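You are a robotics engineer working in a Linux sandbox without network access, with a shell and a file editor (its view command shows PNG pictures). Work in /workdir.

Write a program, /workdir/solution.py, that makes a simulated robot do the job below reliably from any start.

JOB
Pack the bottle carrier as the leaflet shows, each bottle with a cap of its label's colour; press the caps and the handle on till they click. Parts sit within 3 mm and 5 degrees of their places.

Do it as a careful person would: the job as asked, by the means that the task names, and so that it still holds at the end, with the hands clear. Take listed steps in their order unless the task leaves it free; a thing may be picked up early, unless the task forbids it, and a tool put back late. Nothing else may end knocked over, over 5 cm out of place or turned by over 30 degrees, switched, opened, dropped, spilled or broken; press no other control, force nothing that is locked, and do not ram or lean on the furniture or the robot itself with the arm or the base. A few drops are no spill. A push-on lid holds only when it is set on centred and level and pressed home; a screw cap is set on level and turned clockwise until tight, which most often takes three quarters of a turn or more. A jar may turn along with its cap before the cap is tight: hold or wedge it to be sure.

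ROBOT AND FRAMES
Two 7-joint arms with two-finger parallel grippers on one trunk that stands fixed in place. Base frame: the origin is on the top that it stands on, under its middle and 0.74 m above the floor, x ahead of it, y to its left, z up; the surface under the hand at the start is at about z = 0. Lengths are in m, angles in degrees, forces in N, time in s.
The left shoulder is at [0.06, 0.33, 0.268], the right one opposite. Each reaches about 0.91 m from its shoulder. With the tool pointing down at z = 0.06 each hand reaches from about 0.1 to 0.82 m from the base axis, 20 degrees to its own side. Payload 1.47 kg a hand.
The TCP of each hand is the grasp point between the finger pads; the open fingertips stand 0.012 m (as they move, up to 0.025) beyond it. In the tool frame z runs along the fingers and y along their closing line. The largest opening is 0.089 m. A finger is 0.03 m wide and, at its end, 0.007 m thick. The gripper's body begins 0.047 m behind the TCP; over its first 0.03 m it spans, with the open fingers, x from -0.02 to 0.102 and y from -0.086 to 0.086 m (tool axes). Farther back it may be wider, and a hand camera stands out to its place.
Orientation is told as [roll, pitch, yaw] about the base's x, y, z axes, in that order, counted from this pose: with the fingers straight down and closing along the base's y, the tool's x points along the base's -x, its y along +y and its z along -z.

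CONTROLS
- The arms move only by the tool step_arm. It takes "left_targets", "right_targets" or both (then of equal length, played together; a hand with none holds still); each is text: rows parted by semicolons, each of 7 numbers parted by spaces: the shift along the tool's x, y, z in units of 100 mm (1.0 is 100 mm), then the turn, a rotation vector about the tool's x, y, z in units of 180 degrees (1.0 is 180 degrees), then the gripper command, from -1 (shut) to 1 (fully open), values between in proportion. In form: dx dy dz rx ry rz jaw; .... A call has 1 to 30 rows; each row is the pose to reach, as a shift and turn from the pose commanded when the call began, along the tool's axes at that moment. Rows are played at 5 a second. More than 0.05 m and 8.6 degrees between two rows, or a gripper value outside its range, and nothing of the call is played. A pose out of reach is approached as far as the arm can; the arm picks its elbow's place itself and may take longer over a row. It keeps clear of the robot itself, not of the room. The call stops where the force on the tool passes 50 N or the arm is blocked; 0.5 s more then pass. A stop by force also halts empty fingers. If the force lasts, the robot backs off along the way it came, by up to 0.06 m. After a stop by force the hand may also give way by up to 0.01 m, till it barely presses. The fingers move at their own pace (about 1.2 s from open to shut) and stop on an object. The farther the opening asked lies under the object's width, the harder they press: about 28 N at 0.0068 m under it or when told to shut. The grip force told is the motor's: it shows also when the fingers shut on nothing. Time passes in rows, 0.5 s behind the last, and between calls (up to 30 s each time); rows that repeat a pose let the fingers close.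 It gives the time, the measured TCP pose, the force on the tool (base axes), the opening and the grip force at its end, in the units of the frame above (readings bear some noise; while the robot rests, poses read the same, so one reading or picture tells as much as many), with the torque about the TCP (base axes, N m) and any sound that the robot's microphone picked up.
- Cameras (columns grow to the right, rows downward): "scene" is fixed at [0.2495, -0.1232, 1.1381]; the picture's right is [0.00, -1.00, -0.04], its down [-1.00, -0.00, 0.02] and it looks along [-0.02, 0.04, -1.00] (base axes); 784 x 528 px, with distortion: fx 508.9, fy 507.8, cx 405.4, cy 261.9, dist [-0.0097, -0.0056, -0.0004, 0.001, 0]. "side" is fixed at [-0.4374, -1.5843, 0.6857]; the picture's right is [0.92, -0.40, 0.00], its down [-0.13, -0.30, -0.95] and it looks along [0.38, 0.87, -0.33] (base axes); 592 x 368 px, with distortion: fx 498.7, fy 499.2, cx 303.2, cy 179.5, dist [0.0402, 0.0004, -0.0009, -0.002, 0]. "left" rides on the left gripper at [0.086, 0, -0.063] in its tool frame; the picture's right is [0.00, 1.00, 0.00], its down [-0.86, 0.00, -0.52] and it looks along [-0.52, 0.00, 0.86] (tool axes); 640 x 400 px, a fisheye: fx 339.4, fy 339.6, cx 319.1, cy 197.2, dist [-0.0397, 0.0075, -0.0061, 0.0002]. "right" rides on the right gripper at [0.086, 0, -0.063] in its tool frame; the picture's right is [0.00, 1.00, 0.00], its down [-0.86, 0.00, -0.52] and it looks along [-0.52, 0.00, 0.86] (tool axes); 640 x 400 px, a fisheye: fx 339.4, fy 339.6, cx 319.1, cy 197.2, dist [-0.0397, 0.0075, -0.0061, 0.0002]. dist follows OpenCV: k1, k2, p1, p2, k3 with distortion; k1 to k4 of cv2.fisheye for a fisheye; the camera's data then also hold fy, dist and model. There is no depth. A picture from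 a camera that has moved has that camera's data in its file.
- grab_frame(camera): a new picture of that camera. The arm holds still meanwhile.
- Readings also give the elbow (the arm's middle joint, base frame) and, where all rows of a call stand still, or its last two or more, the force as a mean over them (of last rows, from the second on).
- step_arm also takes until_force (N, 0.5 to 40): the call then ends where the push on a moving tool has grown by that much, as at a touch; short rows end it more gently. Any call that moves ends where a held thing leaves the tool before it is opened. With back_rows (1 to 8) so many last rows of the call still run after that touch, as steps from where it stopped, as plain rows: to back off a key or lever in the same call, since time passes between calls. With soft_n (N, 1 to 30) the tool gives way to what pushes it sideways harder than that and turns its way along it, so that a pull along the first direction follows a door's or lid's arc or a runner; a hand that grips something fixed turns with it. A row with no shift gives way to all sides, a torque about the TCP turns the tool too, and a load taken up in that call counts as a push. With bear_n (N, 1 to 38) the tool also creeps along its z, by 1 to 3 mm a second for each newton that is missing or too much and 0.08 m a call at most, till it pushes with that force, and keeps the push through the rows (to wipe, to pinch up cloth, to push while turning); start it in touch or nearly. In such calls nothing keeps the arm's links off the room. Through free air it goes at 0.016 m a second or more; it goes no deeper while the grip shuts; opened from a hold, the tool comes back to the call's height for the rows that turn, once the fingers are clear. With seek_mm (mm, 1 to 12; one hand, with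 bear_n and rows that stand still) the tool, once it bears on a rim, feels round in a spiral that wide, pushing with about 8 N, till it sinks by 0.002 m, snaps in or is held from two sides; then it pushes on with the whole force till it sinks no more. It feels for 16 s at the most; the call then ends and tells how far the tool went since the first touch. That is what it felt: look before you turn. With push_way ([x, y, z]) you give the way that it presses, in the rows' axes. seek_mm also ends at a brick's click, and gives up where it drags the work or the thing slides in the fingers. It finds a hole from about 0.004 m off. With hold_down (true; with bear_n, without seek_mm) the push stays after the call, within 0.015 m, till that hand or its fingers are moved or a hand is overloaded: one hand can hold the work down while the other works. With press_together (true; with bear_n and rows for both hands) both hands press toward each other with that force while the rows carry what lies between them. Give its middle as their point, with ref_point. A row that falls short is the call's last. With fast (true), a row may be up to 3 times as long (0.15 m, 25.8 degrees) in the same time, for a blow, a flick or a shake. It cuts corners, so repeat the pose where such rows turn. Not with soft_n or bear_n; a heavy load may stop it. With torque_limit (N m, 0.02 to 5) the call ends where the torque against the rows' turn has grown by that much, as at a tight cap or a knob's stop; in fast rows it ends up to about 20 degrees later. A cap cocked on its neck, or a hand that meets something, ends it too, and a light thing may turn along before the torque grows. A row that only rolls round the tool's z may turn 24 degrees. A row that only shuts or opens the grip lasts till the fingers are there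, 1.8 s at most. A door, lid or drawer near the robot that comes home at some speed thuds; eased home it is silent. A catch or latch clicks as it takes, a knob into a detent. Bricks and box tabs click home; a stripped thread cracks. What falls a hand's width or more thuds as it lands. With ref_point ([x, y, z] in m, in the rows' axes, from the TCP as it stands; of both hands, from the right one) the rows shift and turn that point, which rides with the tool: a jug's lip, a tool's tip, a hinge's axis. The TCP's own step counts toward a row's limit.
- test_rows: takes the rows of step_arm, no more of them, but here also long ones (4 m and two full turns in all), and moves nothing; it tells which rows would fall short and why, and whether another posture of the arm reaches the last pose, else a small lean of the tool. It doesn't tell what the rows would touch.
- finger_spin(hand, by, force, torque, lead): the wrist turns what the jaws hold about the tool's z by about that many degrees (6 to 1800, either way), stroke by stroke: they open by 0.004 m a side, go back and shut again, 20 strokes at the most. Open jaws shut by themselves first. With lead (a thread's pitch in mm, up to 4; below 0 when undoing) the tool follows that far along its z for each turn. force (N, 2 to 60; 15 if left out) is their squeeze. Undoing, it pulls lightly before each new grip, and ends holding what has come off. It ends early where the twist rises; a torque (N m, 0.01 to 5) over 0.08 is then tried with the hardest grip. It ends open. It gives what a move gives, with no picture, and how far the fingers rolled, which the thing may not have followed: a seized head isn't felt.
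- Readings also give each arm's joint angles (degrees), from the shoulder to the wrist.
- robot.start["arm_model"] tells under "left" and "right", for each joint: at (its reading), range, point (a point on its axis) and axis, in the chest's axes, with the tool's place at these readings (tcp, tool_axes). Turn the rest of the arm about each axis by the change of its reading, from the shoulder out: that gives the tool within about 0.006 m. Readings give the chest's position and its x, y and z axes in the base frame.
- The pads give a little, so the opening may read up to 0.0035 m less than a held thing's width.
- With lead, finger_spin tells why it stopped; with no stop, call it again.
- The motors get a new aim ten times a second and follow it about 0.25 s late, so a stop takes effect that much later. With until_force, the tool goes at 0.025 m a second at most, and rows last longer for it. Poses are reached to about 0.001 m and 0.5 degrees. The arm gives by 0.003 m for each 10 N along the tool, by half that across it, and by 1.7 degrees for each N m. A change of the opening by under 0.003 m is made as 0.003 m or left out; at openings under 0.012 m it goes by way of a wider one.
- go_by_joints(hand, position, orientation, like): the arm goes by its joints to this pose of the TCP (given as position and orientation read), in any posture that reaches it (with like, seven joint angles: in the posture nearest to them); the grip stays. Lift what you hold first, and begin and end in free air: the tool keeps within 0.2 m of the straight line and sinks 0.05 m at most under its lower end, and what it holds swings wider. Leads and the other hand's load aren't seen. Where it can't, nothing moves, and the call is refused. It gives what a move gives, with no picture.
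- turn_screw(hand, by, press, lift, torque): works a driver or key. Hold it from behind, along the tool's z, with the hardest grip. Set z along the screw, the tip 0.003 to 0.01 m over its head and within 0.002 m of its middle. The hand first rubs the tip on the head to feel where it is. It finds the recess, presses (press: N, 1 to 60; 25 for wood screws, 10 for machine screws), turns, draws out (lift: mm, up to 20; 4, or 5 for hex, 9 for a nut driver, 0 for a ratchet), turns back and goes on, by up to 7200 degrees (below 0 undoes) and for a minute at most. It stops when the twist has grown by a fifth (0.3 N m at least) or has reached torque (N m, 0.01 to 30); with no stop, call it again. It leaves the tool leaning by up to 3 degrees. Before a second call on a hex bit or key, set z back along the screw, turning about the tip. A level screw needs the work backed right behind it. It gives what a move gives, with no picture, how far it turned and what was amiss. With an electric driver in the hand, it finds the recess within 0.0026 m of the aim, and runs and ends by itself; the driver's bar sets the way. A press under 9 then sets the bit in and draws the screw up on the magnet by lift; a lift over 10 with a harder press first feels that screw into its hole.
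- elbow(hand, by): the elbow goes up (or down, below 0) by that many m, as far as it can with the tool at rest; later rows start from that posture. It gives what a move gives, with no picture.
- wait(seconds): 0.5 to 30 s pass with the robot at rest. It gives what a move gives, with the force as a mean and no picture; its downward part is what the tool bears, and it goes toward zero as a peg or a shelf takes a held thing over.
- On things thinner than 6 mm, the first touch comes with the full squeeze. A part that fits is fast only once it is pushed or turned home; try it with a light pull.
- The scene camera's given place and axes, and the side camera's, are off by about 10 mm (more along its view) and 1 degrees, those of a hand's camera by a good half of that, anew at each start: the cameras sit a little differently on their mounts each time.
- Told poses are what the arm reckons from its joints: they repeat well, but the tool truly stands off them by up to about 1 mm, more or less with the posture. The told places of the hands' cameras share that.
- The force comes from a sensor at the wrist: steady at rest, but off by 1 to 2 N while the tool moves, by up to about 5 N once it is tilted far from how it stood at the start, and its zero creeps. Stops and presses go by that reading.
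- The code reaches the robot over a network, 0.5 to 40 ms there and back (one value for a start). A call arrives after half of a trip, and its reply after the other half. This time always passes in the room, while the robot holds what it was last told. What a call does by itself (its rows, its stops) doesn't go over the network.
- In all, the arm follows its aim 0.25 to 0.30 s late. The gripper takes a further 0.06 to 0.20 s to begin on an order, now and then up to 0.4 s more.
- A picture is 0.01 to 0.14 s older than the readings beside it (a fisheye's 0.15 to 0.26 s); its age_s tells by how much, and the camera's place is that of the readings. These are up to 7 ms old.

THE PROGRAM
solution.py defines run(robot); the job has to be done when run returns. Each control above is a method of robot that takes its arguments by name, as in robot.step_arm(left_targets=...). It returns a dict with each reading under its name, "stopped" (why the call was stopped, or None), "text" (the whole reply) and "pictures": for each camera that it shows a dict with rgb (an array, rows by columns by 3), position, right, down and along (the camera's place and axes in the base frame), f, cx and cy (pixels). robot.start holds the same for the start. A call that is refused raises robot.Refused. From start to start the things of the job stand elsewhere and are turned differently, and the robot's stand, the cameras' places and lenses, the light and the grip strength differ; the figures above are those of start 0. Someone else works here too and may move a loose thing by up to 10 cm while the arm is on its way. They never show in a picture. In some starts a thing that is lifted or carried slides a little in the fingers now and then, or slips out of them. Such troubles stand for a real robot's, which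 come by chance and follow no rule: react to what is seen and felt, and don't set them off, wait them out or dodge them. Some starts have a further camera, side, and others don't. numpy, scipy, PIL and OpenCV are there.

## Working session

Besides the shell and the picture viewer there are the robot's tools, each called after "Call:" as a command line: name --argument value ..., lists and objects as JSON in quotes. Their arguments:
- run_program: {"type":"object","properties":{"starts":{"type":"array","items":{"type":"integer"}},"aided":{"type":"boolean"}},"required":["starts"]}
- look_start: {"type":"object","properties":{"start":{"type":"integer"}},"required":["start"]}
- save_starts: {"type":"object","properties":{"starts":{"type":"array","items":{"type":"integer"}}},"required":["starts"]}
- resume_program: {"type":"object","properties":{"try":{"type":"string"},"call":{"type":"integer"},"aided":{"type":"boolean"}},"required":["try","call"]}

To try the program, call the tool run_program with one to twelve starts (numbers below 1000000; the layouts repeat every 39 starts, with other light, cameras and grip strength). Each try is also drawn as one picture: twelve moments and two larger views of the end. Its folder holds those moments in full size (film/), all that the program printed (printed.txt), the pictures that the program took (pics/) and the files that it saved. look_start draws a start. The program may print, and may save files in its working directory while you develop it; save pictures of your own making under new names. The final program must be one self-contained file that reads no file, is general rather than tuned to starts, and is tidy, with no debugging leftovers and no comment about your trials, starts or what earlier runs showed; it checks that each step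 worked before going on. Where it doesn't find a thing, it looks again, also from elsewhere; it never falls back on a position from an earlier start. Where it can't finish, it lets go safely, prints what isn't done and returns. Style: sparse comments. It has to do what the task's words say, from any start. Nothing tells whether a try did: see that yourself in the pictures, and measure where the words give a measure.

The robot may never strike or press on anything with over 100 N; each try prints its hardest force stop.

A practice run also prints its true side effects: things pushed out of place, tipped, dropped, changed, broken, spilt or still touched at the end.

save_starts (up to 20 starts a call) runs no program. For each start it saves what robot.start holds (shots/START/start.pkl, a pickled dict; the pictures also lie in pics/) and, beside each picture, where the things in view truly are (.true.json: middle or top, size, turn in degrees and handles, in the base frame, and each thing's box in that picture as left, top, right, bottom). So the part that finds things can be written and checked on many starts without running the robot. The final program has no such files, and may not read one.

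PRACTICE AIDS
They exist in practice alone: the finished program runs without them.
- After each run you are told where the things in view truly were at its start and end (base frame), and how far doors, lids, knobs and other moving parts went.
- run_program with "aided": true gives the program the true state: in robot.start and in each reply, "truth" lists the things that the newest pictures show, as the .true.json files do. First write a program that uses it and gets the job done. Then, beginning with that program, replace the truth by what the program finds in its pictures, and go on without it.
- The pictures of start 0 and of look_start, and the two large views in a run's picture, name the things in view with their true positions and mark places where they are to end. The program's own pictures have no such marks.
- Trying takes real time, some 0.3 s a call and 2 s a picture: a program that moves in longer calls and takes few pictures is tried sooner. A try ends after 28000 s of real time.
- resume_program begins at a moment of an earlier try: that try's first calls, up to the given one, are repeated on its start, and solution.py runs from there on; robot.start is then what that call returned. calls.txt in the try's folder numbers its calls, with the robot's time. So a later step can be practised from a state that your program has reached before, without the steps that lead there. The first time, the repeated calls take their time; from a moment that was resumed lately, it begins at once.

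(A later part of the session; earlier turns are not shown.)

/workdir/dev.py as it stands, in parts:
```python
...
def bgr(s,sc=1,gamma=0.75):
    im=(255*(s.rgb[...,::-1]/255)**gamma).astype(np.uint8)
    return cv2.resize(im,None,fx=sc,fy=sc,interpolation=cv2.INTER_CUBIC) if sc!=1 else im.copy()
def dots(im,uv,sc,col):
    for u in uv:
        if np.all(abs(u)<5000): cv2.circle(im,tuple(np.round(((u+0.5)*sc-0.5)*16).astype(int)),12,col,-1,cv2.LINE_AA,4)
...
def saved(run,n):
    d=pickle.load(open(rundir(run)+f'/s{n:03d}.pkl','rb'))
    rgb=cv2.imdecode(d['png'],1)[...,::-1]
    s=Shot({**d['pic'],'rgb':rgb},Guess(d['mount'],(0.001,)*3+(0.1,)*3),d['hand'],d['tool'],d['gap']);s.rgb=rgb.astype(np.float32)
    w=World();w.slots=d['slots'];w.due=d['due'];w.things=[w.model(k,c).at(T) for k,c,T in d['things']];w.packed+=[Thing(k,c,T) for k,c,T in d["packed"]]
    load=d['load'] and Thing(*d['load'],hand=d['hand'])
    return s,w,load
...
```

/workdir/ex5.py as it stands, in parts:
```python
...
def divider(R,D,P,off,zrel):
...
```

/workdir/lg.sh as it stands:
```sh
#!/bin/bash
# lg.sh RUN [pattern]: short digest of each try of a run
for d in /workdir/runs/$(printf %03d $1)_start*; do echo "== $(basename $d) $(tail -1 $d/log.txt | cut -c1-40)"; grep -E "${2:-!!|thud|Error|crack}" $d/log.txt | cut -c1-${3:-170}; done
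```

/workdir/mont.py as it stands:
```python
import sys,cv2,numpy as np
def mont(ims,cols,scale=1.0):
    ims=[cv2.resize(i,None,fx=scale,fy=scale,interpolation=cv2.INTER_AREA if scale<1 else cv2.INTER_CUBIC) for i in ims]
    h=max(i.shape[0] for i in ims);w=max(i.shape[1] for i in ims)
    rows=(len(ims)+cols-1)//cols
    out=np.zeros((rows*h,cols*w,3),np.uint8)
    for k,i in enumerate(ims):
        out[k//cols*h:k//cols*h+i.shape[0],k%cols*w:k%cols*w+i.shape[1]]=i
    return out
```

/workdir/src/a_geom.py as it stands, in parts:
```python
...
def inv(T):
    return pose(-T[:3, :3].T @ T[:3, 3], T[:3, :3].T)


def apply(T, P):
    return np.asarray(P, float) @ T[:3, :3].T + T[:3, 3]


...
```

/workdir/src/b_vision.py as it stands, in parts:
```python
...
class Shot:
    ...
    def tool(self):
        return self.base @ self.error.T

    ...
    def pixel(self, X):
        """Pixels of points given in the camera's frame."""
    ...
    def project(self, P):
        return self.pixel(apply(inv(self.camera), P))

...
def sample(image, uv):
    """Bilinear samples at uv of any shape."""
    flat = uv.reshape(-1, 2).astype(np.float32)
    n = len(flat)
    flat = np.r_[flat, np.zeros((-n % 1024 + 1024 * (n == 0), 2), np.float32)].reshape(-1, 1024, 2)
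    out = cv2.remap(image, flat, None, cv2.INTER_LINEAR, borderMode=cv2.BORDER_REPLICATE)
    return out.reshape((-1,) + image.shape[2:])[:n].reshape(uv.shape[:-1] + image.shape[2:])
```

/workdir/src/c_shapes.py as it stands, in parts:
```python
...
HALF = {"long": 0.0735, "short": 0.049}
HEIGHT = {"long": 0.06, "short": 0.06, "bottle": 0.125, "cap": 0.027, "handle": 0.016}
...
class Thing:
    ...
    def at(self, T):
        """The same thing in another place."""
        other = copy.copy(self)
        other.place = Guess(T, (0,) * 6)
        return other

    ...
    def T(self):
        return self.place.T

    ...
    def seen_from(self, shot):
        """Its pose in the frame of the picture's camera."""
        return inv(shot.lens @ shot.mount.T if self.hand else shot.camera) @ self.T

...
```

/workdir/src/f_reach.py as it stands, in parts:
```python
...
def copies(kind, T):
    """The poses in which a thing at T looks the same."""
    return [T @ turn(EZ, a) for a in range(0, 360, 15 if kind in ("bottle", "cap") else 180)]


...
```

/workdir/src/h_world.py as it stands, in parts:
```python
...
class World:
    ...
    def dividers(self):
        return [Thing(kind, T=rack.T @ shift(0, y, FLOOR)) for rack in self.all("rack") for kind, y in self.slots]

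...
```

Call:
run_program --starts '[17,10,33]'

```text
start 17: the program ran to its end; ended at 207 s after 164 calls; force stops 0; side effects: bc short0 is still touched; picture: runs/028_start17/film.png
truly, at the start (base frame, m): wooden bottle carrier middle [0.364, -0.406, 0.089], turned -139.0 degrees; long divider middle [0.641, -0.362, 0.038], turned -76.0 degrees; short divider middle [0.564, -0.382, 0.038], turned -76.0 degrees; short divider middle [0.602, -0.372, 0.038], turned -76.0 degrees; oil bottle middle [0.172, -0.34, 0.063], turned 10.0 degrees; oil bottle middle [0.205, -0.096, 0.063], turned 24.0 degrees; vinegar bottle middle [0.095, -0.22, 0.063], turned -82.0 degrees; vinegar bottle middle [0.465, -0.183, 0.063], turned 6.0 degrees; must bottle middle [0.021, -0.127, 0.063], turned -101.0 degrees; must bottle middle [0.321, -0.066, 0.063], turned -85.0 degrees; green bottle cap middle [0.735, -0.567, 0.014], turned -144.0 degrees; green bottle cap middle [0.374, -0.694, 0.014], turned -30.0 degrees; red bottle cap middle [0.475, -0.504, 0.014], turned 87.0 degrees; red bottle cap middle [0.386, -0.588, 0.014], turned 91.0 degrees; blue bottle cap middle [0.345, -0.294, 0.014], turned 110.0 degrees; blue bottle cap middle [0.415, -0.256, 0.014], turned -29.0 degrees
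truly, at the end (base frame, m): wooden bottle carrier middle [0.364, -0.408, 0.089], turned -139.0 degrees; long divider middle [0.364, -0.408, 0.08], turned 42.0 degrees; short divider middle [0.344, -0.422, 0.231], turned -49.0 degrees; short divider middle [0.601, -0.372, 0.038], turned -75.0 degrees; oil bottle middle [0.172, -0.34, 0.063], turned 10.0 degrees; oil bottle middle [0.205, -0.096, 0.063], turned 24.0 degrees; vinegar bottle middle [0.095, -0.22, 0.063], turned -82.0 degrees; vinegar bottle middle [0.465, -0.183, 0.063], turned 6.0 degrees; must bottle middle [0.021, -0.127, 0.063], turned -101.0 degrees; must bottle middle [0.321, -0.066, 0.063], turned -85.0 degrees; green bottle cap middle [0.735, -0.567, 0.014], turned -144.0 degrees; green bottle cap middle [0.374, -0.694, 0.014], turned -30.0 degrees; red bottle cap middle [0.475, -0.504, 0.014], turned 87.0 degrees; red bottle cap middle [0.386, -0.588, 0.014], turned 91.0 degrees; blue bottle cap middle [0.345, -0.294, 0.014], turned 110.0 degrees; blue bottle cap middle [0.415, -0.256, 0.014], turned -29.0 degrees
short divider: the right hand met something on its way down
short divider: the right hand met something on its way down
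short divider: the right hand met something on its way down
short divider: the right hand met something on its way down
short divider: the right hand met something on its way down

start 10: the program ran to its end; ended at 49 s after 49 calls; force stops 0; side effects: pressed on yard north with the arm or base; picture: runs/028_start10/film.png
truly, at the start (base frame, m): wooden bottle carrier middle [0.575, -0.057, 0.089], turned -75.0 degrees; long divider middle [0.756, 0.134, 0.038], turned -25.0 degrees; short divider middle [0.723, 0.061, 0.038], turned -25.0 degrees; short divider middle [0.74, 0.098, 0.038], turned -25.0 degrees; oil bottle middle [0.334, -0.205, 0.063], turned -29.0 degrees; oil bottle middle [0.27, 0.171, 0.063], turned -80.0 degrees; vinegar bottle middle [0.136, -0.01, 0.063], turned 97.0 degrees; vinegar bottle middle [0.528, -0.205, 0.063], turned -7.0 degrees; must bottle middle [0.453, 0.152, 0.063], turned 166.0 degrees; must bottle middle [0.432, 0.081, 0.063], turned 140.0 degrees; green bottle cap middle [0.842, 0.209, 0.014], turned 139.0 degrees; green bottle cap middle [0.415, 0.002, 0.014], turned 128.0 degrees; red bottle cap middle [0.699, 0.004, 0.014], turned 140.0 degrees; red bottle cap middle [0.792, -0.17, 0.014], turned -43.0 degrees; blue bottle cap middle [0.721, -0.059, 0.014], turned 112.0 degrees; blue bottle cap middle [0.73, -0.151, 0.014], turned 29.0 degrees
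truly, at the end (base frame, m): wooden bottle carrier middle [0.575, -0.057, 0.089], turned -75.0 degrees; long divider middle [0.756, 0.134, 0.038], turned -25.0 degrees; short divider middle [0.723, 0.061, 0.038], turned -25.0 degrees; short divider middle [0.74, 0.098, 0.038], turned -25.0 degrees; oil bottle middle [0.334, -0.205, 0.063], turned -29.0 degrees; oil bottle middle [0.27, 0.171, 0.063], turned -80.0 degrees; vinegar bottle middle [0.136, -0.01, 0.063], turned 97.0 degrees; vinegar bottle middle [0.528, -0.205, 0.063], turned -7.0 degrees; must bottle middle [0.453, 0.152, 0.063], turned 166.0 degrees; must bottle middle [0.432, 0.081, 0.063], turned 140.0 degrees; green bottle cap middle [0.842, 0.209, 0.014], turned 139.0 degrees; green bottle cap middle [0.415, 0.002, 0.014], turned 128.0 degrees; red bottle cap middle [0.699, 0.004, 0.014], turned 140.0 degrees; red bottle cap middle [0.792, -0.17, 0.014], turned -43.0 degrees; blue bottle cap middle [0.721, -0.059, 0.014], turned 112.0 degrees; blue bottle cap middle [0.73, -0.151, 0.014], turned 29.0 degrees
CRASH Trouble('the left arm stopped: stopped in row 6 (left hand): the arm was blocked (forearm on something outside); the commanded pose is now the measure

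start 33: the program ran to its end; ended at 352 s after 308 calls; force stops 0; side effects: bc short1 is still touched; picture: runs/028_start33/film.png
truly, at the start (base frame, m): wooden bottle carrier middle [0.405, 0.339, 0.089], turned 37.0 degrees; long divider middle [0.435, 0.602, 0.038], turned 39.0 degrees; short divider middle [0.486, 0.54, 0.038], turned 39.0 degrees; short divider middle [0.46, 0.571, 0.038], turned 39.0 degrees; oil bottle middle [0.505, 0.236, 0.063], turned -26.0 degrees; oil bottle middle [0.202, 0.134, 0.063], turned 166.0 degrees; vinegar bottle middle [0.104, 0.061, 0.063], turned 116.0 degrees; vinegar bottle middle [0.154, -0.078, 0.063], turned 130.0 degrees; must bottle middle [0.357, 0.106, 0.063], turned 171.0 degrees; must bottle middle [0.351, -0.055, 0.063], turned 179.0 degrees; green bottle cap middle [0.527, 0.297, 0.014], turned 116.0 degrees; green bottle cap middle [0.594, 0.474, 0.014], turned -156.0 degrees; red bottle cap middle [0.596, 0.542, 0.014], turned -162.0 degrees; red bottle cap middle [0.336, 0.206, 0.014], turned 74.0 degrees; blue bottle cap middle [0.7, 0.478, 0.014], turned -120.0 degrees; blue bottle cap middle [0.58, 0.274, 0.014], turned -143.0 degrees
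truly, at the end (base frame, m): wooden bottle carrier middle [0.405, 0.344, 0.089], turned 36.0 degrees; long divider middle [0.404, 0.343, 0.038], turned 36.0 degrees; short divider middle [0.486, 0.539, 0.038], turned 39.0 degrees; short divider middle [0.399, 0.307, 0.235], turned -54.0 degrees; oil bottle middle [0.505, 0.236, 0.063], turned -26.0 degrees; oil bottle middle [0.202, 0.134, 0.063], turned 166.0 degrees; vinegar bottle middle [0.104, 0.061, 0.063], turned 116.0 degrees; vinegar bottle middle [0.154, -0.078, 0.063], turned 130.0 degrees; must bottle middle [0.357, 0.106, 0.063], turned 171.0 degrees; must bottle middle [0.351, -0.055, 0.063], turned 179.0 degrees; green bottle cap middle [0.527, 0.297, 0.014], turned 116.0 degrees; green bottle cap middle [0.594, 0.474, 0.014], turned -156.0 degrees; red bottle cap middle [0.596, 0.542, 0.014], turned -162.0 degrees; red bottle cap middle [0.336, 0.206, 0.014], turned 74.0 degrees; blue bottle cap middle [0.7, 0.478, 0.014], turned -120.0 degrees; blue bottle cap middle [0.58, 0.274, 0.014], turned -143.0 degrees
long divider: the long divider left the fingers
short divider: the short divider left the fingers
short divider: the short divider did not find its groove
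short divider: the short divider did not find its groove
short divider: the short divider did not find its groove
short divider: the short divider did not find its groove
```

```bash
cd /workdir; ./lg.sh 28 '!!|thud|Error|test_rows'
```

```text
== 028_start10 [49 t49 p10] end cpu 8
[12 t14 p5]    test_rows right hand would fall short: row 22, 23, 24, 25, 26, 27, 28, 29, 30 (row 22: the arm would meet the robot's body; short by 0.008 m and 157.0 degr
[13 t14 p5]    test_rows right hand would fall short: row 24, 25, 26, 27, 28, 29, 30 (row 24: the arm would meet the robot's body; short by 0.006 m and 147.0 degrees; ano
[14 t14 p5]    test_rows right hand would fall short: row 20, 21, 22, 23, 24, 25, 26, 27, 28, 29, 30 (row 20: the arm would meet the robot's body; short by 0.019 m and 16
[15 t14 p5]    test_rows right hand would fall short: row 22, 23, 24, 25, 26, 27, 28, 29, 30 (row 22: the arm would meet the robot's body; short by 0.006 m and 143.0 degr
[16 t14 p5]    test_rows right hand would fall short: row 25, 26, 27, 28, 29 (row 25: the arm would meet the robot's body; short by 0.005 m and 138.0 degrees; another pos
[17 t14 p5]    test_rows right hand would fall short: row 19, 20, 21, 22, 23, 24, 25, 26, 27, 28, 29, 30 (row 19: the arm would meet the robot's body; short by 0.022 m an
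[18 t14 p5]    test_rows right hand would fall short: row 24, 25, 26, 27, 28, 29, 30 (row 24: the arm would meet the robot's body; short by 0.005 m and 133.0 degrees; ano
[19 t14 p5]    test_rows right hand would fall short: row 20, 21, 22, 23, 24, 25, 26, 27, 28, 29, 30 (row 20: the arm would meet the robot's body; short by 0.015 m and 15
[20 t14 p5]    test_rows right hand would fall short: row 25, 26 (row 25: the arm would meet the robot's body; short by 0.003 m and 123.0 degrees; another posture of the 
[21 t14 p5]    test_rows right hand would fall short: row 25, 26, 27, 28, 29 (row 25: the arm would meet the robot's body; short by 0.004 m and 126.0 degrees; another pos
[22 t14 p5]    test_rows right hand would fall short: row 19, 20, 21, 22, 23, 24, 25, 26, 27, 28, 29, 30 (row 19: the arm would meet the robot's body; short by 0.017 m an
== 028_start17 [164 t207 p26] end cpu 14
[135 t172 p22] !! short divider: the right hand met something on its way down
[142 t181 p23] !! short divider: the right hand met something on its way down
[149 t189 p24] !! short divider: the right hand met something on its way down
[156 t197 p25] !! short divider: the right hand met something on its way down
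[163 t206 p26] !! short divider: the right hand met something on its way down
== 028_start33 [308 t352 p29] end cpu 38
[13 t16 p5]    test_rows right hand would fall short: row 22, 23, 24, 25, 26, 27, 28, 29, 30 (row 22: joint 7 at its end (1 is at the shoulder); short by 0.007 m and 170.
[14 t16 p5]    test_rows right hand would fall short: row 24, 25, 26, 27, 28, 29, 30 (row 24: joint 7 at its end (1 is at the shoulder); short by 0.005 m and 156.0 degree
[15 t16 p5]    test_rows right hand would fall short: row 21, 22, 23, 24, 25, 26, 27, 28, 29, 30 (row 21: joint 7 at its end (1 is at the shoulder); short by 0.009 m and 
[16 t16 p5]    test_rows right hand would fall short: row 22, 23, 24, 25, 26, 27, 28, 29, 30 (row 22: the arm would meet the robot's body; short by 0.007 m and 158.0 degr
[17 t16 p5]    test_rows right hand would fall short: row 25, 26, 27, 28 (row 25: joint 7 at its end (1 is at the shoulder); short by 0.003 m and 139.0 degrees; another p
[18 t16 p5]    test_rows right hand would fall short: row 19 (row 19: joint 7 at its end (1 is at the shoulder); short by 0.023 m and 187.0 degrees; another posture of th
[19 t16 p5]    test_rows right hand would fall short: row 24, 25, 26, 27, 28, 29, 30 (row 24: the arm would meet the robot's body; short by 0.006 m and 144.0 degrees; ano
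[20 t16 p5]    test_rows right hand would fall short: row 21, 22, 23, 24, 25, 26, 27, 28, 29, 30 (row 21: the arm would meet the robot's body; short by 0.008 m and 166.0 
[21 t16 p5]    test_rows right hand would fall short: row 25, 26 (row 25: the arm would meet the robot's body; short by 0.002 m and 126.0 degrees; another posture of the 
[22 t16 p5]    test_rows right hand would fall short: row 25, 26, 27, 28 (row 25: the arm would meet the robot's body; short by 0.005 m and 128.0 degrees; another posture
[23 t16 p5]    test_rows right hand would fall short: row 19, 20, 21, 22, 23, 24, 25, 26, 27, 28, 29, 30 (row 19: the arm would meet the robot's body; short by 0.02 m and
[69 t97 p13] !! long divider: the long divider left the fingers
[125 t176 p19] !! short divider: the short divider left the fingers
[180 t234 p23] !! short divider: the short divider did not find its groove
[221 t272 p25] !! short divider: the short divider did not find its groove
[263 t310 p27] !! short divider: the short divider did not find its groove
[307 t351 p29] !! short divider: the short divider did not find its groove
```

```bash
cd /workdir && grep -v test_rows runs/028_start17/log.txt | cut -c1-175 | sed -n 8,40p; echo; grep -v test_rows runs/028_start33/log.txt | cut -c1-175 | sed -n 8,75p
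```

```text
[56 t62 p15] prepare None lea(476,-106) car(363,-408) rac(602,-374) gbot(170,-342) rbot(463,-184) bbot(319,-67) gcap(215,-105) bcap(415,-256) bcap(345,-295) han(286,-223) gcap
[56 t62 p15] pack long divider
[60 t66 p16] go_over ===== long divider right lon(641,-362) [  0.59  -6.13   0.07 -69.48  30.  ]
[64 t76 p17] measure long divider [-1.24  0.45 -0.    0.   -0.    0.03]
[67 t80 p17] grip 0 0.0053 26.6
[71 t87 p17]    elbow right 0.3 [-0.111, -0.2901, 0.5079]
[77 t97 p19] measure carrier [ 0.18  0.07 -0.21  0.01 -0.01 -0.06]
[77 t97 p19] go_to_seat [ 0.33 -9.59  0.16 50.94 30.1 ]
[80 t102 p19]    rim -1.0 at [-9.84 20.01 63.58] rot [-0.01  0.11 -0.09] F [-0.04 -0.5   1.1 ] M [0.07 0.15 0.01]
[83 t105 p19]    rim 1.0 at [ 8.37 19.19 63.95] rot [ 0.08 -0.09 -0.04] F [ 0.02 -0.28  1.1 ] M [0.03 0.   0.04]
[89 t110 p19]    peck 6.0 at [-1.92 -0.75 59.46] rot [ 0.08  2.87 -0.14] F [-0.01  0.14 -0.  ] M [-0.03 -0.   -0.01]
[91 t112 p19]    peck 6.5 at [-0.41 -1.18 63.78] rot [-0.1   3.27 -0.14] F [1.41 0.09 4.4 ] M [ 0.08  0.34 -0.03]
[94 t114 p19]    peck 6.5 at [-0.64  0.45 63.18] rot [ 0.01  3.27 -0.69] F [1.29 0.86 3.5 ] M [ 0.04  0.27 -0.08]
[97 t116 p19]    peck 6.5 at [-0.25 -1.35 62.59] rot [-0.1   3.17  0.06] F [1.41 0.09 3.4 ] M [ 0.02  0.22 -0.01]
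[100 t119 p19]    peck 6.5 at [ 0.67  0.13 62.19] rot [ 0.09  3.17 -0.54] F [1.02 0.7  3.1 ] M [ 0.07  0.26 -0.07]
[103 t121 p19]    peck 6.5 at [ 2.41  0.51 61.71] rot [ 0.09  2.97 -0.54] F [0.71 0.05 1.1 ] M [ 0.    0.05 -0.02]
[105 t124 p19]    down 1.2 at [ 2.   -0.81 37.7 ] rot [-0.1   0.27 -0.34] F [-0.33 -0.38  0.1 ] M [ 0.04 -0.25  0.06]
[106 t127 p19]    wig 1.2 at [ 2.12 -1.07 37.48] rot [ 0.16  0.07 -0.39] F [ 0.11  3.76 11.2 ] M [ 0.19  0.13 -0.04]
[107 t128 p19]    down 1.8 at [ 2.03 -0.72 37.48] rot [ 0.16  0.07 -0.39] F [-0.29  0.12  1.3 ] M [ 0.08  0.13 -0.03]
[108 t131 p19]    wig 1.8 at [ 2.03 -0.22 37.63] rot [ 0.08 -0.03 -0.34] F [ 0.18 -0.56  0.2 ] M [ 0.   -0.03  0.05]
[109 t132 p19]    down 2.5 at [ 1.44 -0.67 36.51] rot [ 0.16  0.47 -0.49] F [0.06 0.22 2.8 ] M [ 0.06  0.25 -0.04]
[110 t133 p19] grip 0.013000000000000001 0.0129 0.1
[115 t139 p19] grip 0 0.0 23.0
[117 t145 p19]    height 43.2
[117 t145 p19] pack short divider
[121 t149 p20] go_over ===== short divider right sho(563,-384) [  0.51  -8.77   0.07 -66.63  -0.  ]
[125 t158 p21] measure short divider [-3.27  0.23 -0.04 -0.01 -0.   -0.12]
[128 t162 p21] grip 0 0.0049 27.0
[135 t172 p22] !! short divider: the right hand met something on its way down
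[136 t173 p22] pack short divider
[142 t181 p23] !! short divider: the right hand met something on its way down
[143 t182 p23] pack short divider
[149 t189 p24] !! short divider: the right hand met something on its way down

[49 t51 p11] calibrate right [-3.08  0.55  5.08 -0.03 -0.24  0.64] [405.41 340.09   0.     0.     0.    36.67]
[54 t72 p11]    elbow right 0.3 [0.0031, -0.3291, 0.56]
[54 t72 p11] prepare None car(405,340) rac(461,572) gbot(507,234) bbot(358,104) gcap(595,475) rcap(597,542) bcap(703,480) bcap(581,274) lea(303,511) gbot(203,132) rbot(155,-79
[54 t72 p11] pack long divider
[57 t77 p11]    elbow left 0.3 [-0.0358, 0.2179, 0.5271]
[59 t79 p11]    elbow left 0.3 [-0.0238, 0.2029, 0.524]
[61 t80 p12] see left +lea(275,534) -lea(303,511)
[61 t80 p12] go_over ===== long divider left lon(435,602) [ 0.5  36.18  0.07  3.01 30.  ]
[65 t91 p13] measure long divider [-1.41 -0.56  0.09 -0.   -0.    0.05]
[68 t94 p13] grip 0 0.0053 26.2
[69 t97 p13] !! long divider: the long divider left the fingers
[69 t97 p13] pack long divider
[73 t99 p14] go_over ===== long divider left lon(434,600) [ 0.5  36.1   0.07  3.19 10.  ]
[77 t108 p15] measure long divider [ 1.02 -0.82  0.23  0.02  0.   -0.08]
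[80 t112 p15] grip 0 0.0049 26.9
[90 t126 p17] measure carrier [-0.05 -0.5   0.73  0.01  0.   -0.1 ]
[90 t126 p17] go_to_seat [ 0.37  4.8   0.16 31.94 10.1 ]
[93 t130 p17]    rim -1.0 at [-9.29 20.09 63.17] rot [-0.11  0.1  -0.06] F [0.26 0.18 1.5 ] M [-0.02  0.15 -0.02]
[96 t134 p17]    rim 1.0 at [ 9.77 19.65 63.14] rot [-0.11 -0.1  -0.06] F [-0.32  0.24  0.7 ] M [ 0.03 -0.01  0.02]
[100 t137 p17]    peck 6.0 at [-1.54 -0.44 60.28] rot [ 0.19  2.69 -0.11] F [ 0.1 -0.2  0.1] M [ 0.04  0.02 -0.  ]
[102 t138 p17]    peck 6.5 at [-0.24 -0.21 60.47] rot [ 0.09  2.69 -0.13] F [ 0.26 -0.32 -0.2 ] M [-0.03 -0.02  0.02]
[104 t141 p17]    down 1.2 at [-0.35 -0.44 31.64] rot [ 0.09 -0.01 -0.02] F [0.54 0.22 0.2 ] M [-0.01  0.08 -0.02]
[105 t142 p17] grip 0.013000000000000001 0.0129 0.0
[109 t147 p17] grip 0 0.0 22.5
[112 t156 p17]    height 2.5
[112 t156 p17] pack short divider
[117 t161 p18] go_over ===== short divider left sho(461,570) [ 0.49 31.32  0.07  7.6  -0.  ]
[121 t171 p19] measure short divider [-1.95  0.07 -0.25  0.   -0.    0.18]
[124 t174 p19] grip 0 0.0049 25.6
[125 t176 p19] !! short divider: the short divider left the fingers
[125 t176 p19] pack short divider
[129 t178 p20] go_over ===== short divider left sho(461,570) [ 0.49 31.38  0.07  7.79  0.  ]
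[133 t187 p21] measure short divider [11.67 -0.26  0.14  0.02  0.    0.19]
[136 t191 p21] grip 0 0.0049 26.7
[147 t205 p23] measure carrier [-0.06 -0.05  0.35  0.03 -0.05 -0.  ]
[147 t205 p23] go_to_seat [  0.34  -4.05   0.16 -49.4   -0.1 ]
[150 t210 p23]    rim -1.0 at [-8.76  6.19 70.17] rot [-0.15 -0.12  0.05] F [-0.08 -0.44  0.8 ] M [ 0.07 -0.04  0.  ]
[153 t213 p23]    rim 1.0 at [ 9.16  5.92 67.55] rot [-0.15 -0.12  0.05] F [0.02 0.36 0.5 ] M [-0.04 -0.02  0.01]
[159 t218 p23]    peck 6.0 at [ 0.76  0.27 66.65] rot [0.25 3.6  0.03] F [-1.39 -1.7   9.5 ] M [-0.12 -0.12 -0.04]
[163 t221 p23]    peck 6.0 at [-0.6   0.64 66.55] rot [-0.24  3.6  -0.14] F [-2.65 -1.89 10.1 ] M [-0.09 -0.07 -0.04]
[166 t223 p23]    peck 6.0 at [-0.16  1.3  66.54] rot [-0.05  3.6  -0.15] F [-2.63 -3.02 11.5 ] M [-0.21 -0.11 -0.08]
[170 t226 p23]    peck 6.0 at [ 0.09 -0.12 66.45] rot [ 0.15  3.6  -0.06] F [-1.33 -2.62 10.  ] M [-0.25 -0.13 -0.07]
[173 t228 p23]    peck 6.0 at [-2.28  0.5  66.78] rot [-0.05  3.5  -0.05] F [-2.71 -2.47 11.3 ] M [-0.22 -0.11 -0.07]
[176 t231 p23]    peck 6.0 at [-4.58  0.58 66.28] rot [-0.05  3.5  -0.05] F [-3.51 -2.87 11.1 ] M [-0.21 -0.05 -0.09]
[179 t233 p23]    peck 6.0 at [-6.7   0.88 66.18] rot [-0.05  3.5  -0.15] F [-2.57 -1.95 10.6 ] M [-0.2  -0.22 -0.07]
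[180 t234 p23] !! short divider: the short divider did not find its groove
[181 t235 p23] pack short divider
[189 t244 p25] measure carrier [-0.01 -0.11  0.26  0.05 -0.03 -0.05]
[189 t244 p25] go_to_seat [  0.34  -3.94   0.16 -49.63  -1.97]
[192 t249 p25]    rim -1.0 at [-8.65  6.1  65.43] rot [ 0.07 -0.12  0.11] F [ 0.04 -0.28  0.6 ] M [ 0.05 -0.03  0.01]
[195 t252 p25]    rim 1.0 at [ 9.38  5.93 62.99] rot [ 0.07 -0.02  0.11] F [0.04 0.22 0.4 ] M [-0.   -0.02  0.  ]
[199 t255 p25]    peck 6.0 at [ 1.26  0.57 66.44] rot [ 0.07  3.63 -0.09] F [-2.46 -3.15 11.7 ] M [-0.19 -0.24 -0.07]
[202 t258 p25]    peck 6.0 at [-0.8   0.47 66.34] rot [ 0.07  3.63 -0.09] F [-3.23 -2.84 11.2 ] M [-0.19 -0.06 -0.07]
[206 t261 p25]    peck 6.0 at [ 0.28  1.72 66.37] rot [-0.22  3.53 -0.26] F [-2.14 -1.53  9.9 ] M [-0.14 -0.13 -0.05]
[209 t263 p25]    peck 6.0 at [ 0.3  -0.17 66.27] rot [-0.12  3.53 -0.27] F [-1.66 -3.25 11.5 ] M [-0.15 -0.17 -0.1 ]
[213 t266 p25]    peck 6.0 at [-1.93  0.74 66.57] rot [-0.22  3.53 -0.26] F [-2.53 -1.74  9.9 ] M [-0.09 -0.16 -0.04]
[216 t268 p25]    peck 6.0 at [-5.22  0.45 66.46] rot [-0.12  3.53 -0.17] F [-4.23 -2.35 10.5 ] M [-0.17 -0.05 -0.07]
[220 t271 p25]    peck 6.0 at [-7.73  0.3  66.2 ] rot [-0.13  3.43 -0.07] F [-4.04 -1.25  9.7 ] M [-0.13 -0.09 -0.03]
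[221 t272 p25] !! short divider: the short divider did not find its groove
[222 t274 p25] pack short divider
[230 t282 p27] measure carrier [ 0.03 -0.12  0.32  0.01 -0.03 -0.  ]
[230 t282 p27] go_to_seat [  0.34  -3.85   0.16 -49.99  -3.72]
[233 t286 p27]    rim -1.0 at [-8.71  5.57 70.75] rot [-0.03  0.07  0.14] F [0.04 0.22 0.6 ] M [-0.   -0.04  0.01]
[236 t290 p27]    rim 1.0 at [ 9.19  6.34 67.43] rot [-0.03  0.17  0.14] F [-0.34 -0.12  0.3 ] M [ 0.04 -0.06  0.01]
[242 t294 p27]    peck 6.0 at [ 0.58  0.45 66.89] rot [0.26 3.39 0.09] F [-1.69 -2.48 11.  ] M [-0.14 -0.22 -0.06]
[247 t298 p27]    peck 6.0 at [-0.4   1.18 66.26] rot [-0.23  3.49 -0.04] F [-2.2  -1.98  9.9 ] M [-0.13  0.01 -0.05]
[250 t301 p27]    peck 6.0 at [-0.14  1.62 66.46] rot [-0.03  3.49  0.04] F [-2.61 -2.55 11.1 ] M [-0.2  -0.05 -0.05]
[253 t303 p27]    peck 6.0 at [ 0.09  0.36 66.23] rot [0.07 3.59 0.02] F [-1.82 -1.64 11.4 ] M [-0.13 -0.15 -0.04]
```

```bash
cd /workdir && grep -v "test_rows\|^ " runs/028_start10/log.txt | cut -c1-275; grep -A1 "line" runs/028_start10/log.txt | grep -v "File\|--" | head -20; tail -14 runs/028_start10/calls.txt | tr '\n' ';'
```

```text
[4 t2 p2] see left +lea(555,231) +car(577,-57) +rac(741,99) +rbot(531,-207) +bbot(433,81) +bbot(454,152) +gcap(846,211) +gcap(415,2) +rcap(701,5) +bcap(731,-151)
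[8 t8 p4] see right +gbot(334,-204) +rcap(793,-167) +bcap(722,-56)
[9 t8 p5] see None +gbot(284,175) +rbot(150,-8) +han(129,133)
[28 t23 p6]    elbow right 0.3 [0.032, -0.3281, 0.5641]
[34 t31 p7] see left ~gbot(267,176)17
[38 t35 p8] see left ~rbot(127,-8)23
[46 t44 p10] calibrate left [-2.4  -1.29 -1.69 -0.18 -0.15 -0.27] [575.16 -56.55   0.     0.     0.   105.14]
[49 t49 p10] Traceback (most recent call last):
<run_path>.Trouble: the left arm stopped: stopped in row 6 (left hand): the arm was blocked (forearm on something outside); the commanded pose is now the measured one

[49 t49 p10] end cpu 8
    try: _run(robot)
    Job(robot).work()
    self.prepare()
    if STATE is None: return _prepare(self)
    r = f(*a, **k); m = show(r, *a)
    self.view(thing.T[:3, 3], 0.42)
    if path := self.plan(arm, rooms[arm.hand], T):
    self.park(arm.other, [T, *beyond])
    arm.travel(path, room)
    self.play(list(leg))
    raise Trouble(f"the {self.hand} arm stopped: {stopped}")
36 34.4 s step_arm;37 35.4 s wait;38 35.4 s grab_frame;39 36.1 s test_rows;40 38.5 s step_arm;41 39.5 s wait;42 39.5 s grab_frame;43 39.9 s test_rows;44 42.6 s step_arm;45 43.6 s wait;46 43.6 s grab_frame;47 44.7 s test_rows;48 46.5 s step_arm;49 49.2 s step_arm;
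```

View /workdir/runs/028_start10/film.png

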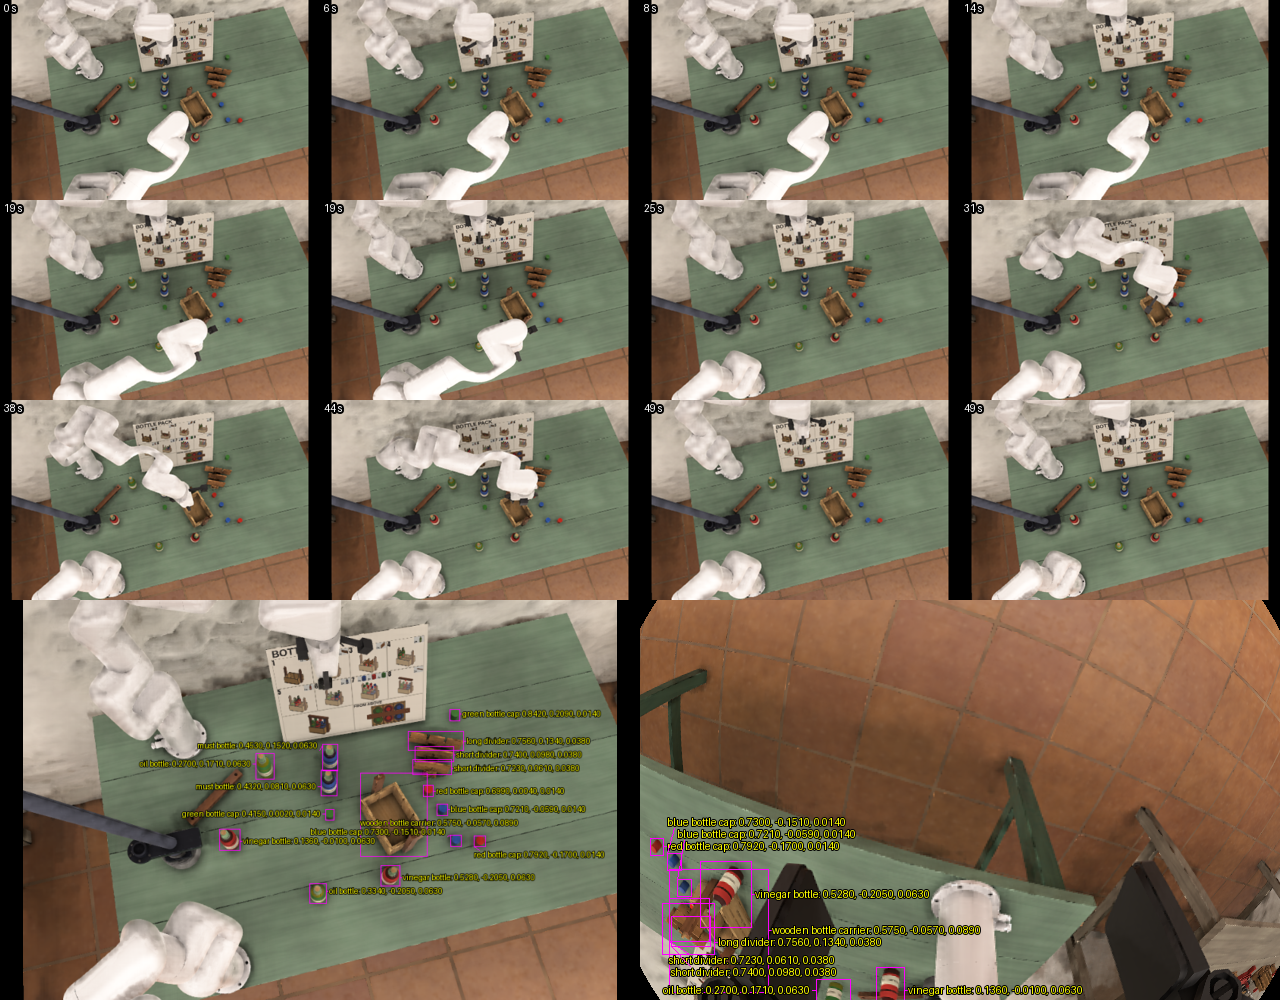

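```bash
cd /workdir && ls runs/028_start10 runs/028_start10/film | head -50 | tr '\n' ' '; python - <<'E'
from dev import *
ims=[]
for run,n in (('28.17',16),('28.17',18),('28.17',19),('28.33',20),('28.33',21),('28.33',22)):
    s,w,load=saved(run,n); im=bgr(s,0.8); cv2.putText(im,f'{run} {n}',(5,20),0,0.6,(255,255,255),2); ims.append(im)
cv2.imwrite('v/a.png',np.vstack([np.hstack(ims[:3]),np.hstack(ims[3:])]))
E
```

```text
runs/028_start10: calls.txt film film.png log.txt pics printed.txt s001.pkl s002.pkl s003.pkl s004.pkl s007.pkl s008.pkl s009.pkl s010.pkl solution.py  runs/028_start10/film: 00_0s.png 01_6s.png 02_8s.png 03_14s.png 04_19s.png 05_19s.png 06_25s.png 07_31s.png 08_38s.png 09_44s.png 10_49s.png 11_49s.png 
```

View /workdir/v/a.png

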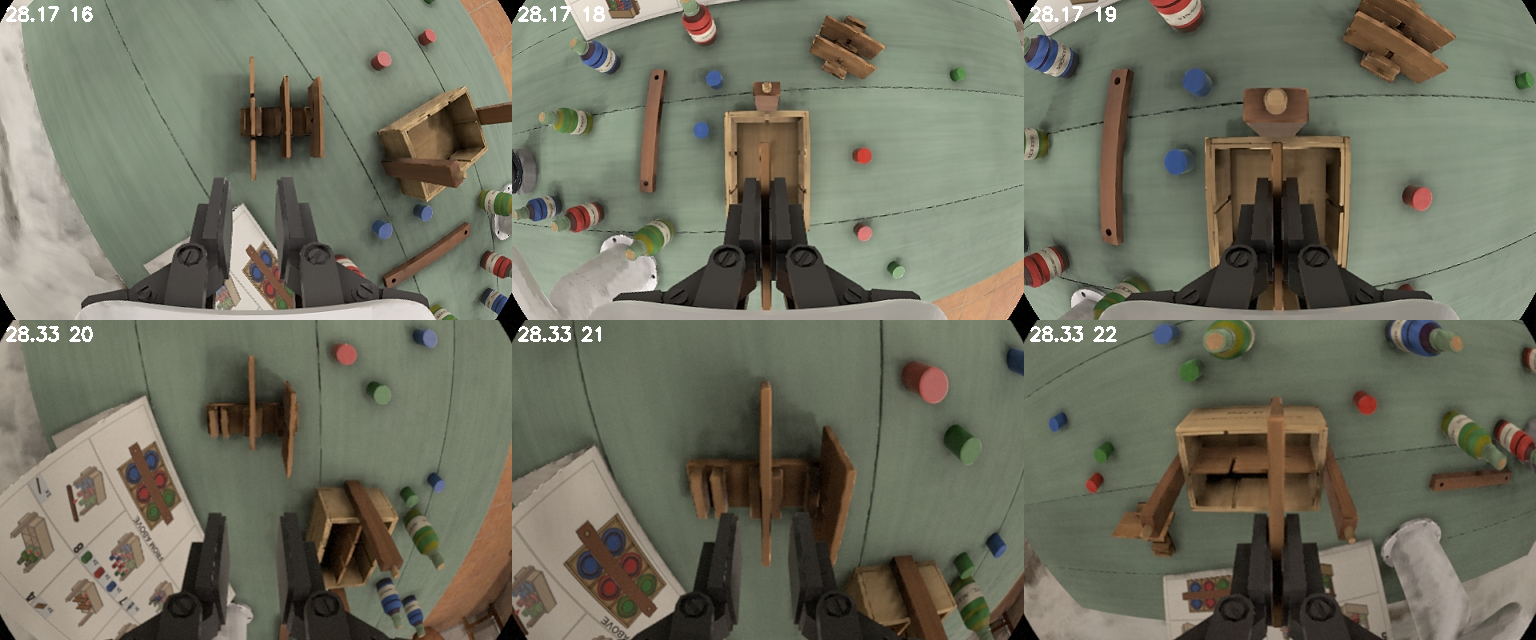

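```bash
cd /workdir && cat > t31.py <<'E'
from dev import *
import re,os
LAY=pickle.load(open('lay.pkl','rb'))
def end_offset(shot, divider):
    C, half = divider.seen_from(shot), HALF[divider.kind]
    x = np.arange(-0.02, 0.02, 0.0001)
    z = HEIGHT[divider.kind] * (inv(C)[0, 3] < half)
    uv = shot.pixel(apply(C, [[(half + a, y, z) for a in x] for y in (-0.001, 0, 0.001)]))
    colour = sample(shot.image, uv).mean(0) + 0.05
    tone = np.log(colour[:,0]/colour[:,1])
    return x, tone, sample(shot.looks['wood'], uv).mean(0), sample(shot.looks['table'], uv).mean(0), inv(C)[:3,3]
import matplotlib; matplotlib.use('Agg'); import matplotlib.pyplot as plt
fig,ax=plt.subplots(6,5,figsize=(15,10)); ax=ax.ravel(); i=0
for d in sorted(glob.glob('runs/02[128]_start*')):
    f=d+'/log.txt' if os.path.exists(d+'/log.txt') else d+'/printed.txt'
    run=f"{int(d[5:8])}.{d.split('start')[1]}"
    for m in re.finditer(r'p(\d+)\] measure (long|short) divider \[ *(\S+)',open(f).read()):
        if i>=30 or (run.startswith('21') and m[2]=='long'): continue
        s,w,load=saved(run,int(m[1]))
        t=min([t for t in w.dividers() if t.kind==m[2]],key=lambda t:abs(apply(inv(s.tool),t.T[:3,3])[1]))
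        t=t.at(max(copies(t.kind,t.T),key=lambda T:T[:3,0]@s.tool[:3,0]))
        x,tone,wood,table,eye=end_offset(s,t)
        a=ax[i]; i+=1; a.plot(x*1e3,tone); a.plot(x*1e3,wood); a.plot(x*1e3,table); a.set_xlim(-8,8 if abs(float(m[3]))<8 else 18); a.axvline(0,c='k',lw=.5); a.set_title(f"{run} {m[2]} m{m[3]} e{(eye[0]-HALF[m[2]])*1e3:.0f}",fontsize=9)
plt.tight_layout(); plt.savefig('v/a.png',dpi=90)
E
python t31.py
```

```text
Traceback (most recent call last):
  File "/workdir/t31.py", line 12, in <module>
    import matplotlib; matplotlib.use('Agg'); import matplotlib.pyplot as plt
    ^^^^^^^^^^^^^^^^^
ModuleNotFoundError: No module named 'matplotlib'
```

View /workdir/v/a.png

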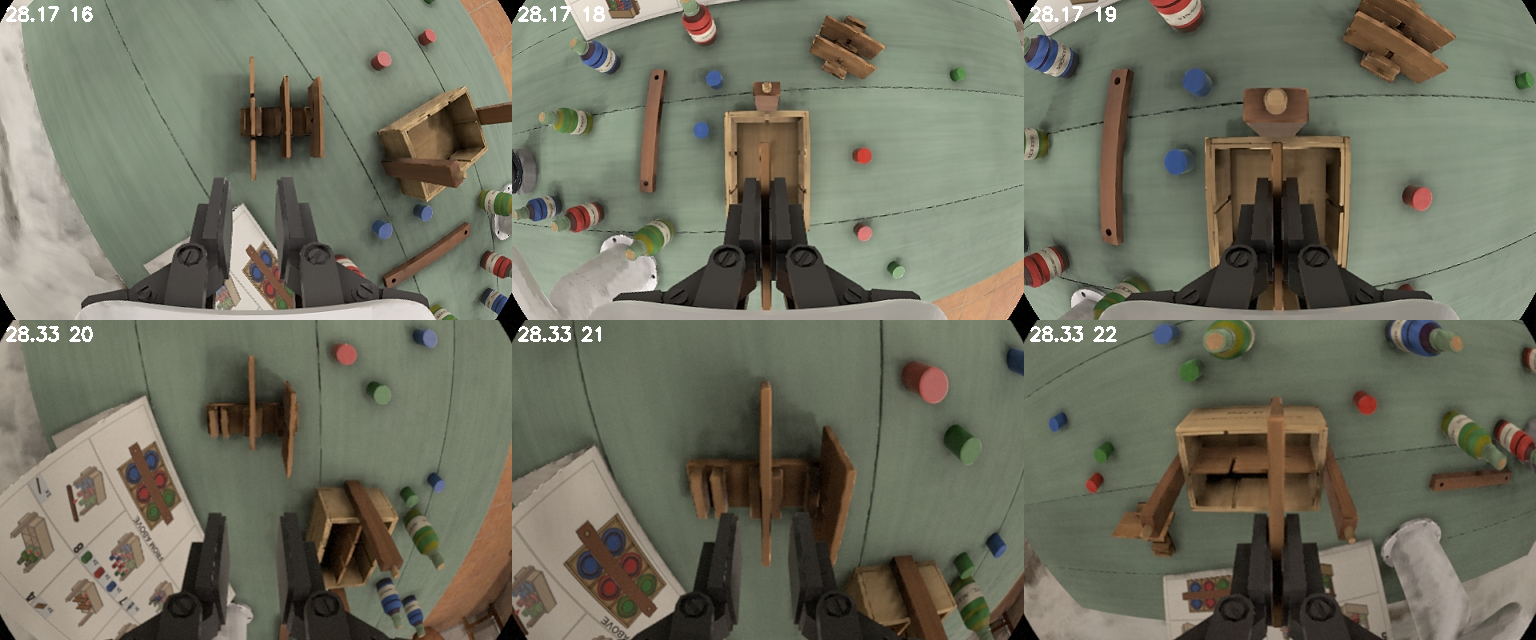

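```bash
cd /workdir && python - <<'E'
s=open('t31.py').read()
s=s.replace("import matplotlib; matplotlib.use('Agg'); import matplotlib.pyplot as plt\nfig,ax=plt.subplots(6,5,figsize=(15,10)); ax=ax.ravel(); i=0","ims=[];i=0")
s=s[:s.index("        a=ax[i]")]+'''        i+=1; h=HALF[t.kind]
        c=s.project(apply(t.T,[(h,0,0)]))[0]; sc=4; u0,v0=int(c[0]-18),int(c[1]-25)
        im=cv2.resize(bgr(s)[v0:v0+60,u0:u0+36],None,fx=sc,fy=sc,interpolation=cv2.INTER_CUBIC)
        for z,col in ((0,(255,255,0)),(0.06,(0,0,255)),(0.03,(0,255,255))):
            dots(im,s.project(apply(t.T,[(h,y,z) for y in (-0.0025,0,0.0025)]))-(u0,v0),sc,col)
        lo,hi=np.median(tone[x>0.015]),np.median(tone[(x<-0.002)&(x>-0.006)]); k=np.nonzero(tone>(lo+hi)/2)[0][-1]
        cv2.putText(im,f"{run} {m[2][0]} m{m[3]}",(2,12),0,0.4,(255,255,255));cv2.putText(im,f"e{(eye[0]-h)*1e3:.0f} x{x[k]*1e3:.1f}",(2,26),0,0.4,(255,255,255)); ims.append(im)
while len(ims)%10: ims.append(0*ims[0])
cv2.imwrite('v/a.png',np.vstack([np.hstack(ims[i:i+10]) for i in range(0,len(ims),10)]))
'''
open('t31.py','w').write(s)
E
python t31.py
```

```text
(no output)
```

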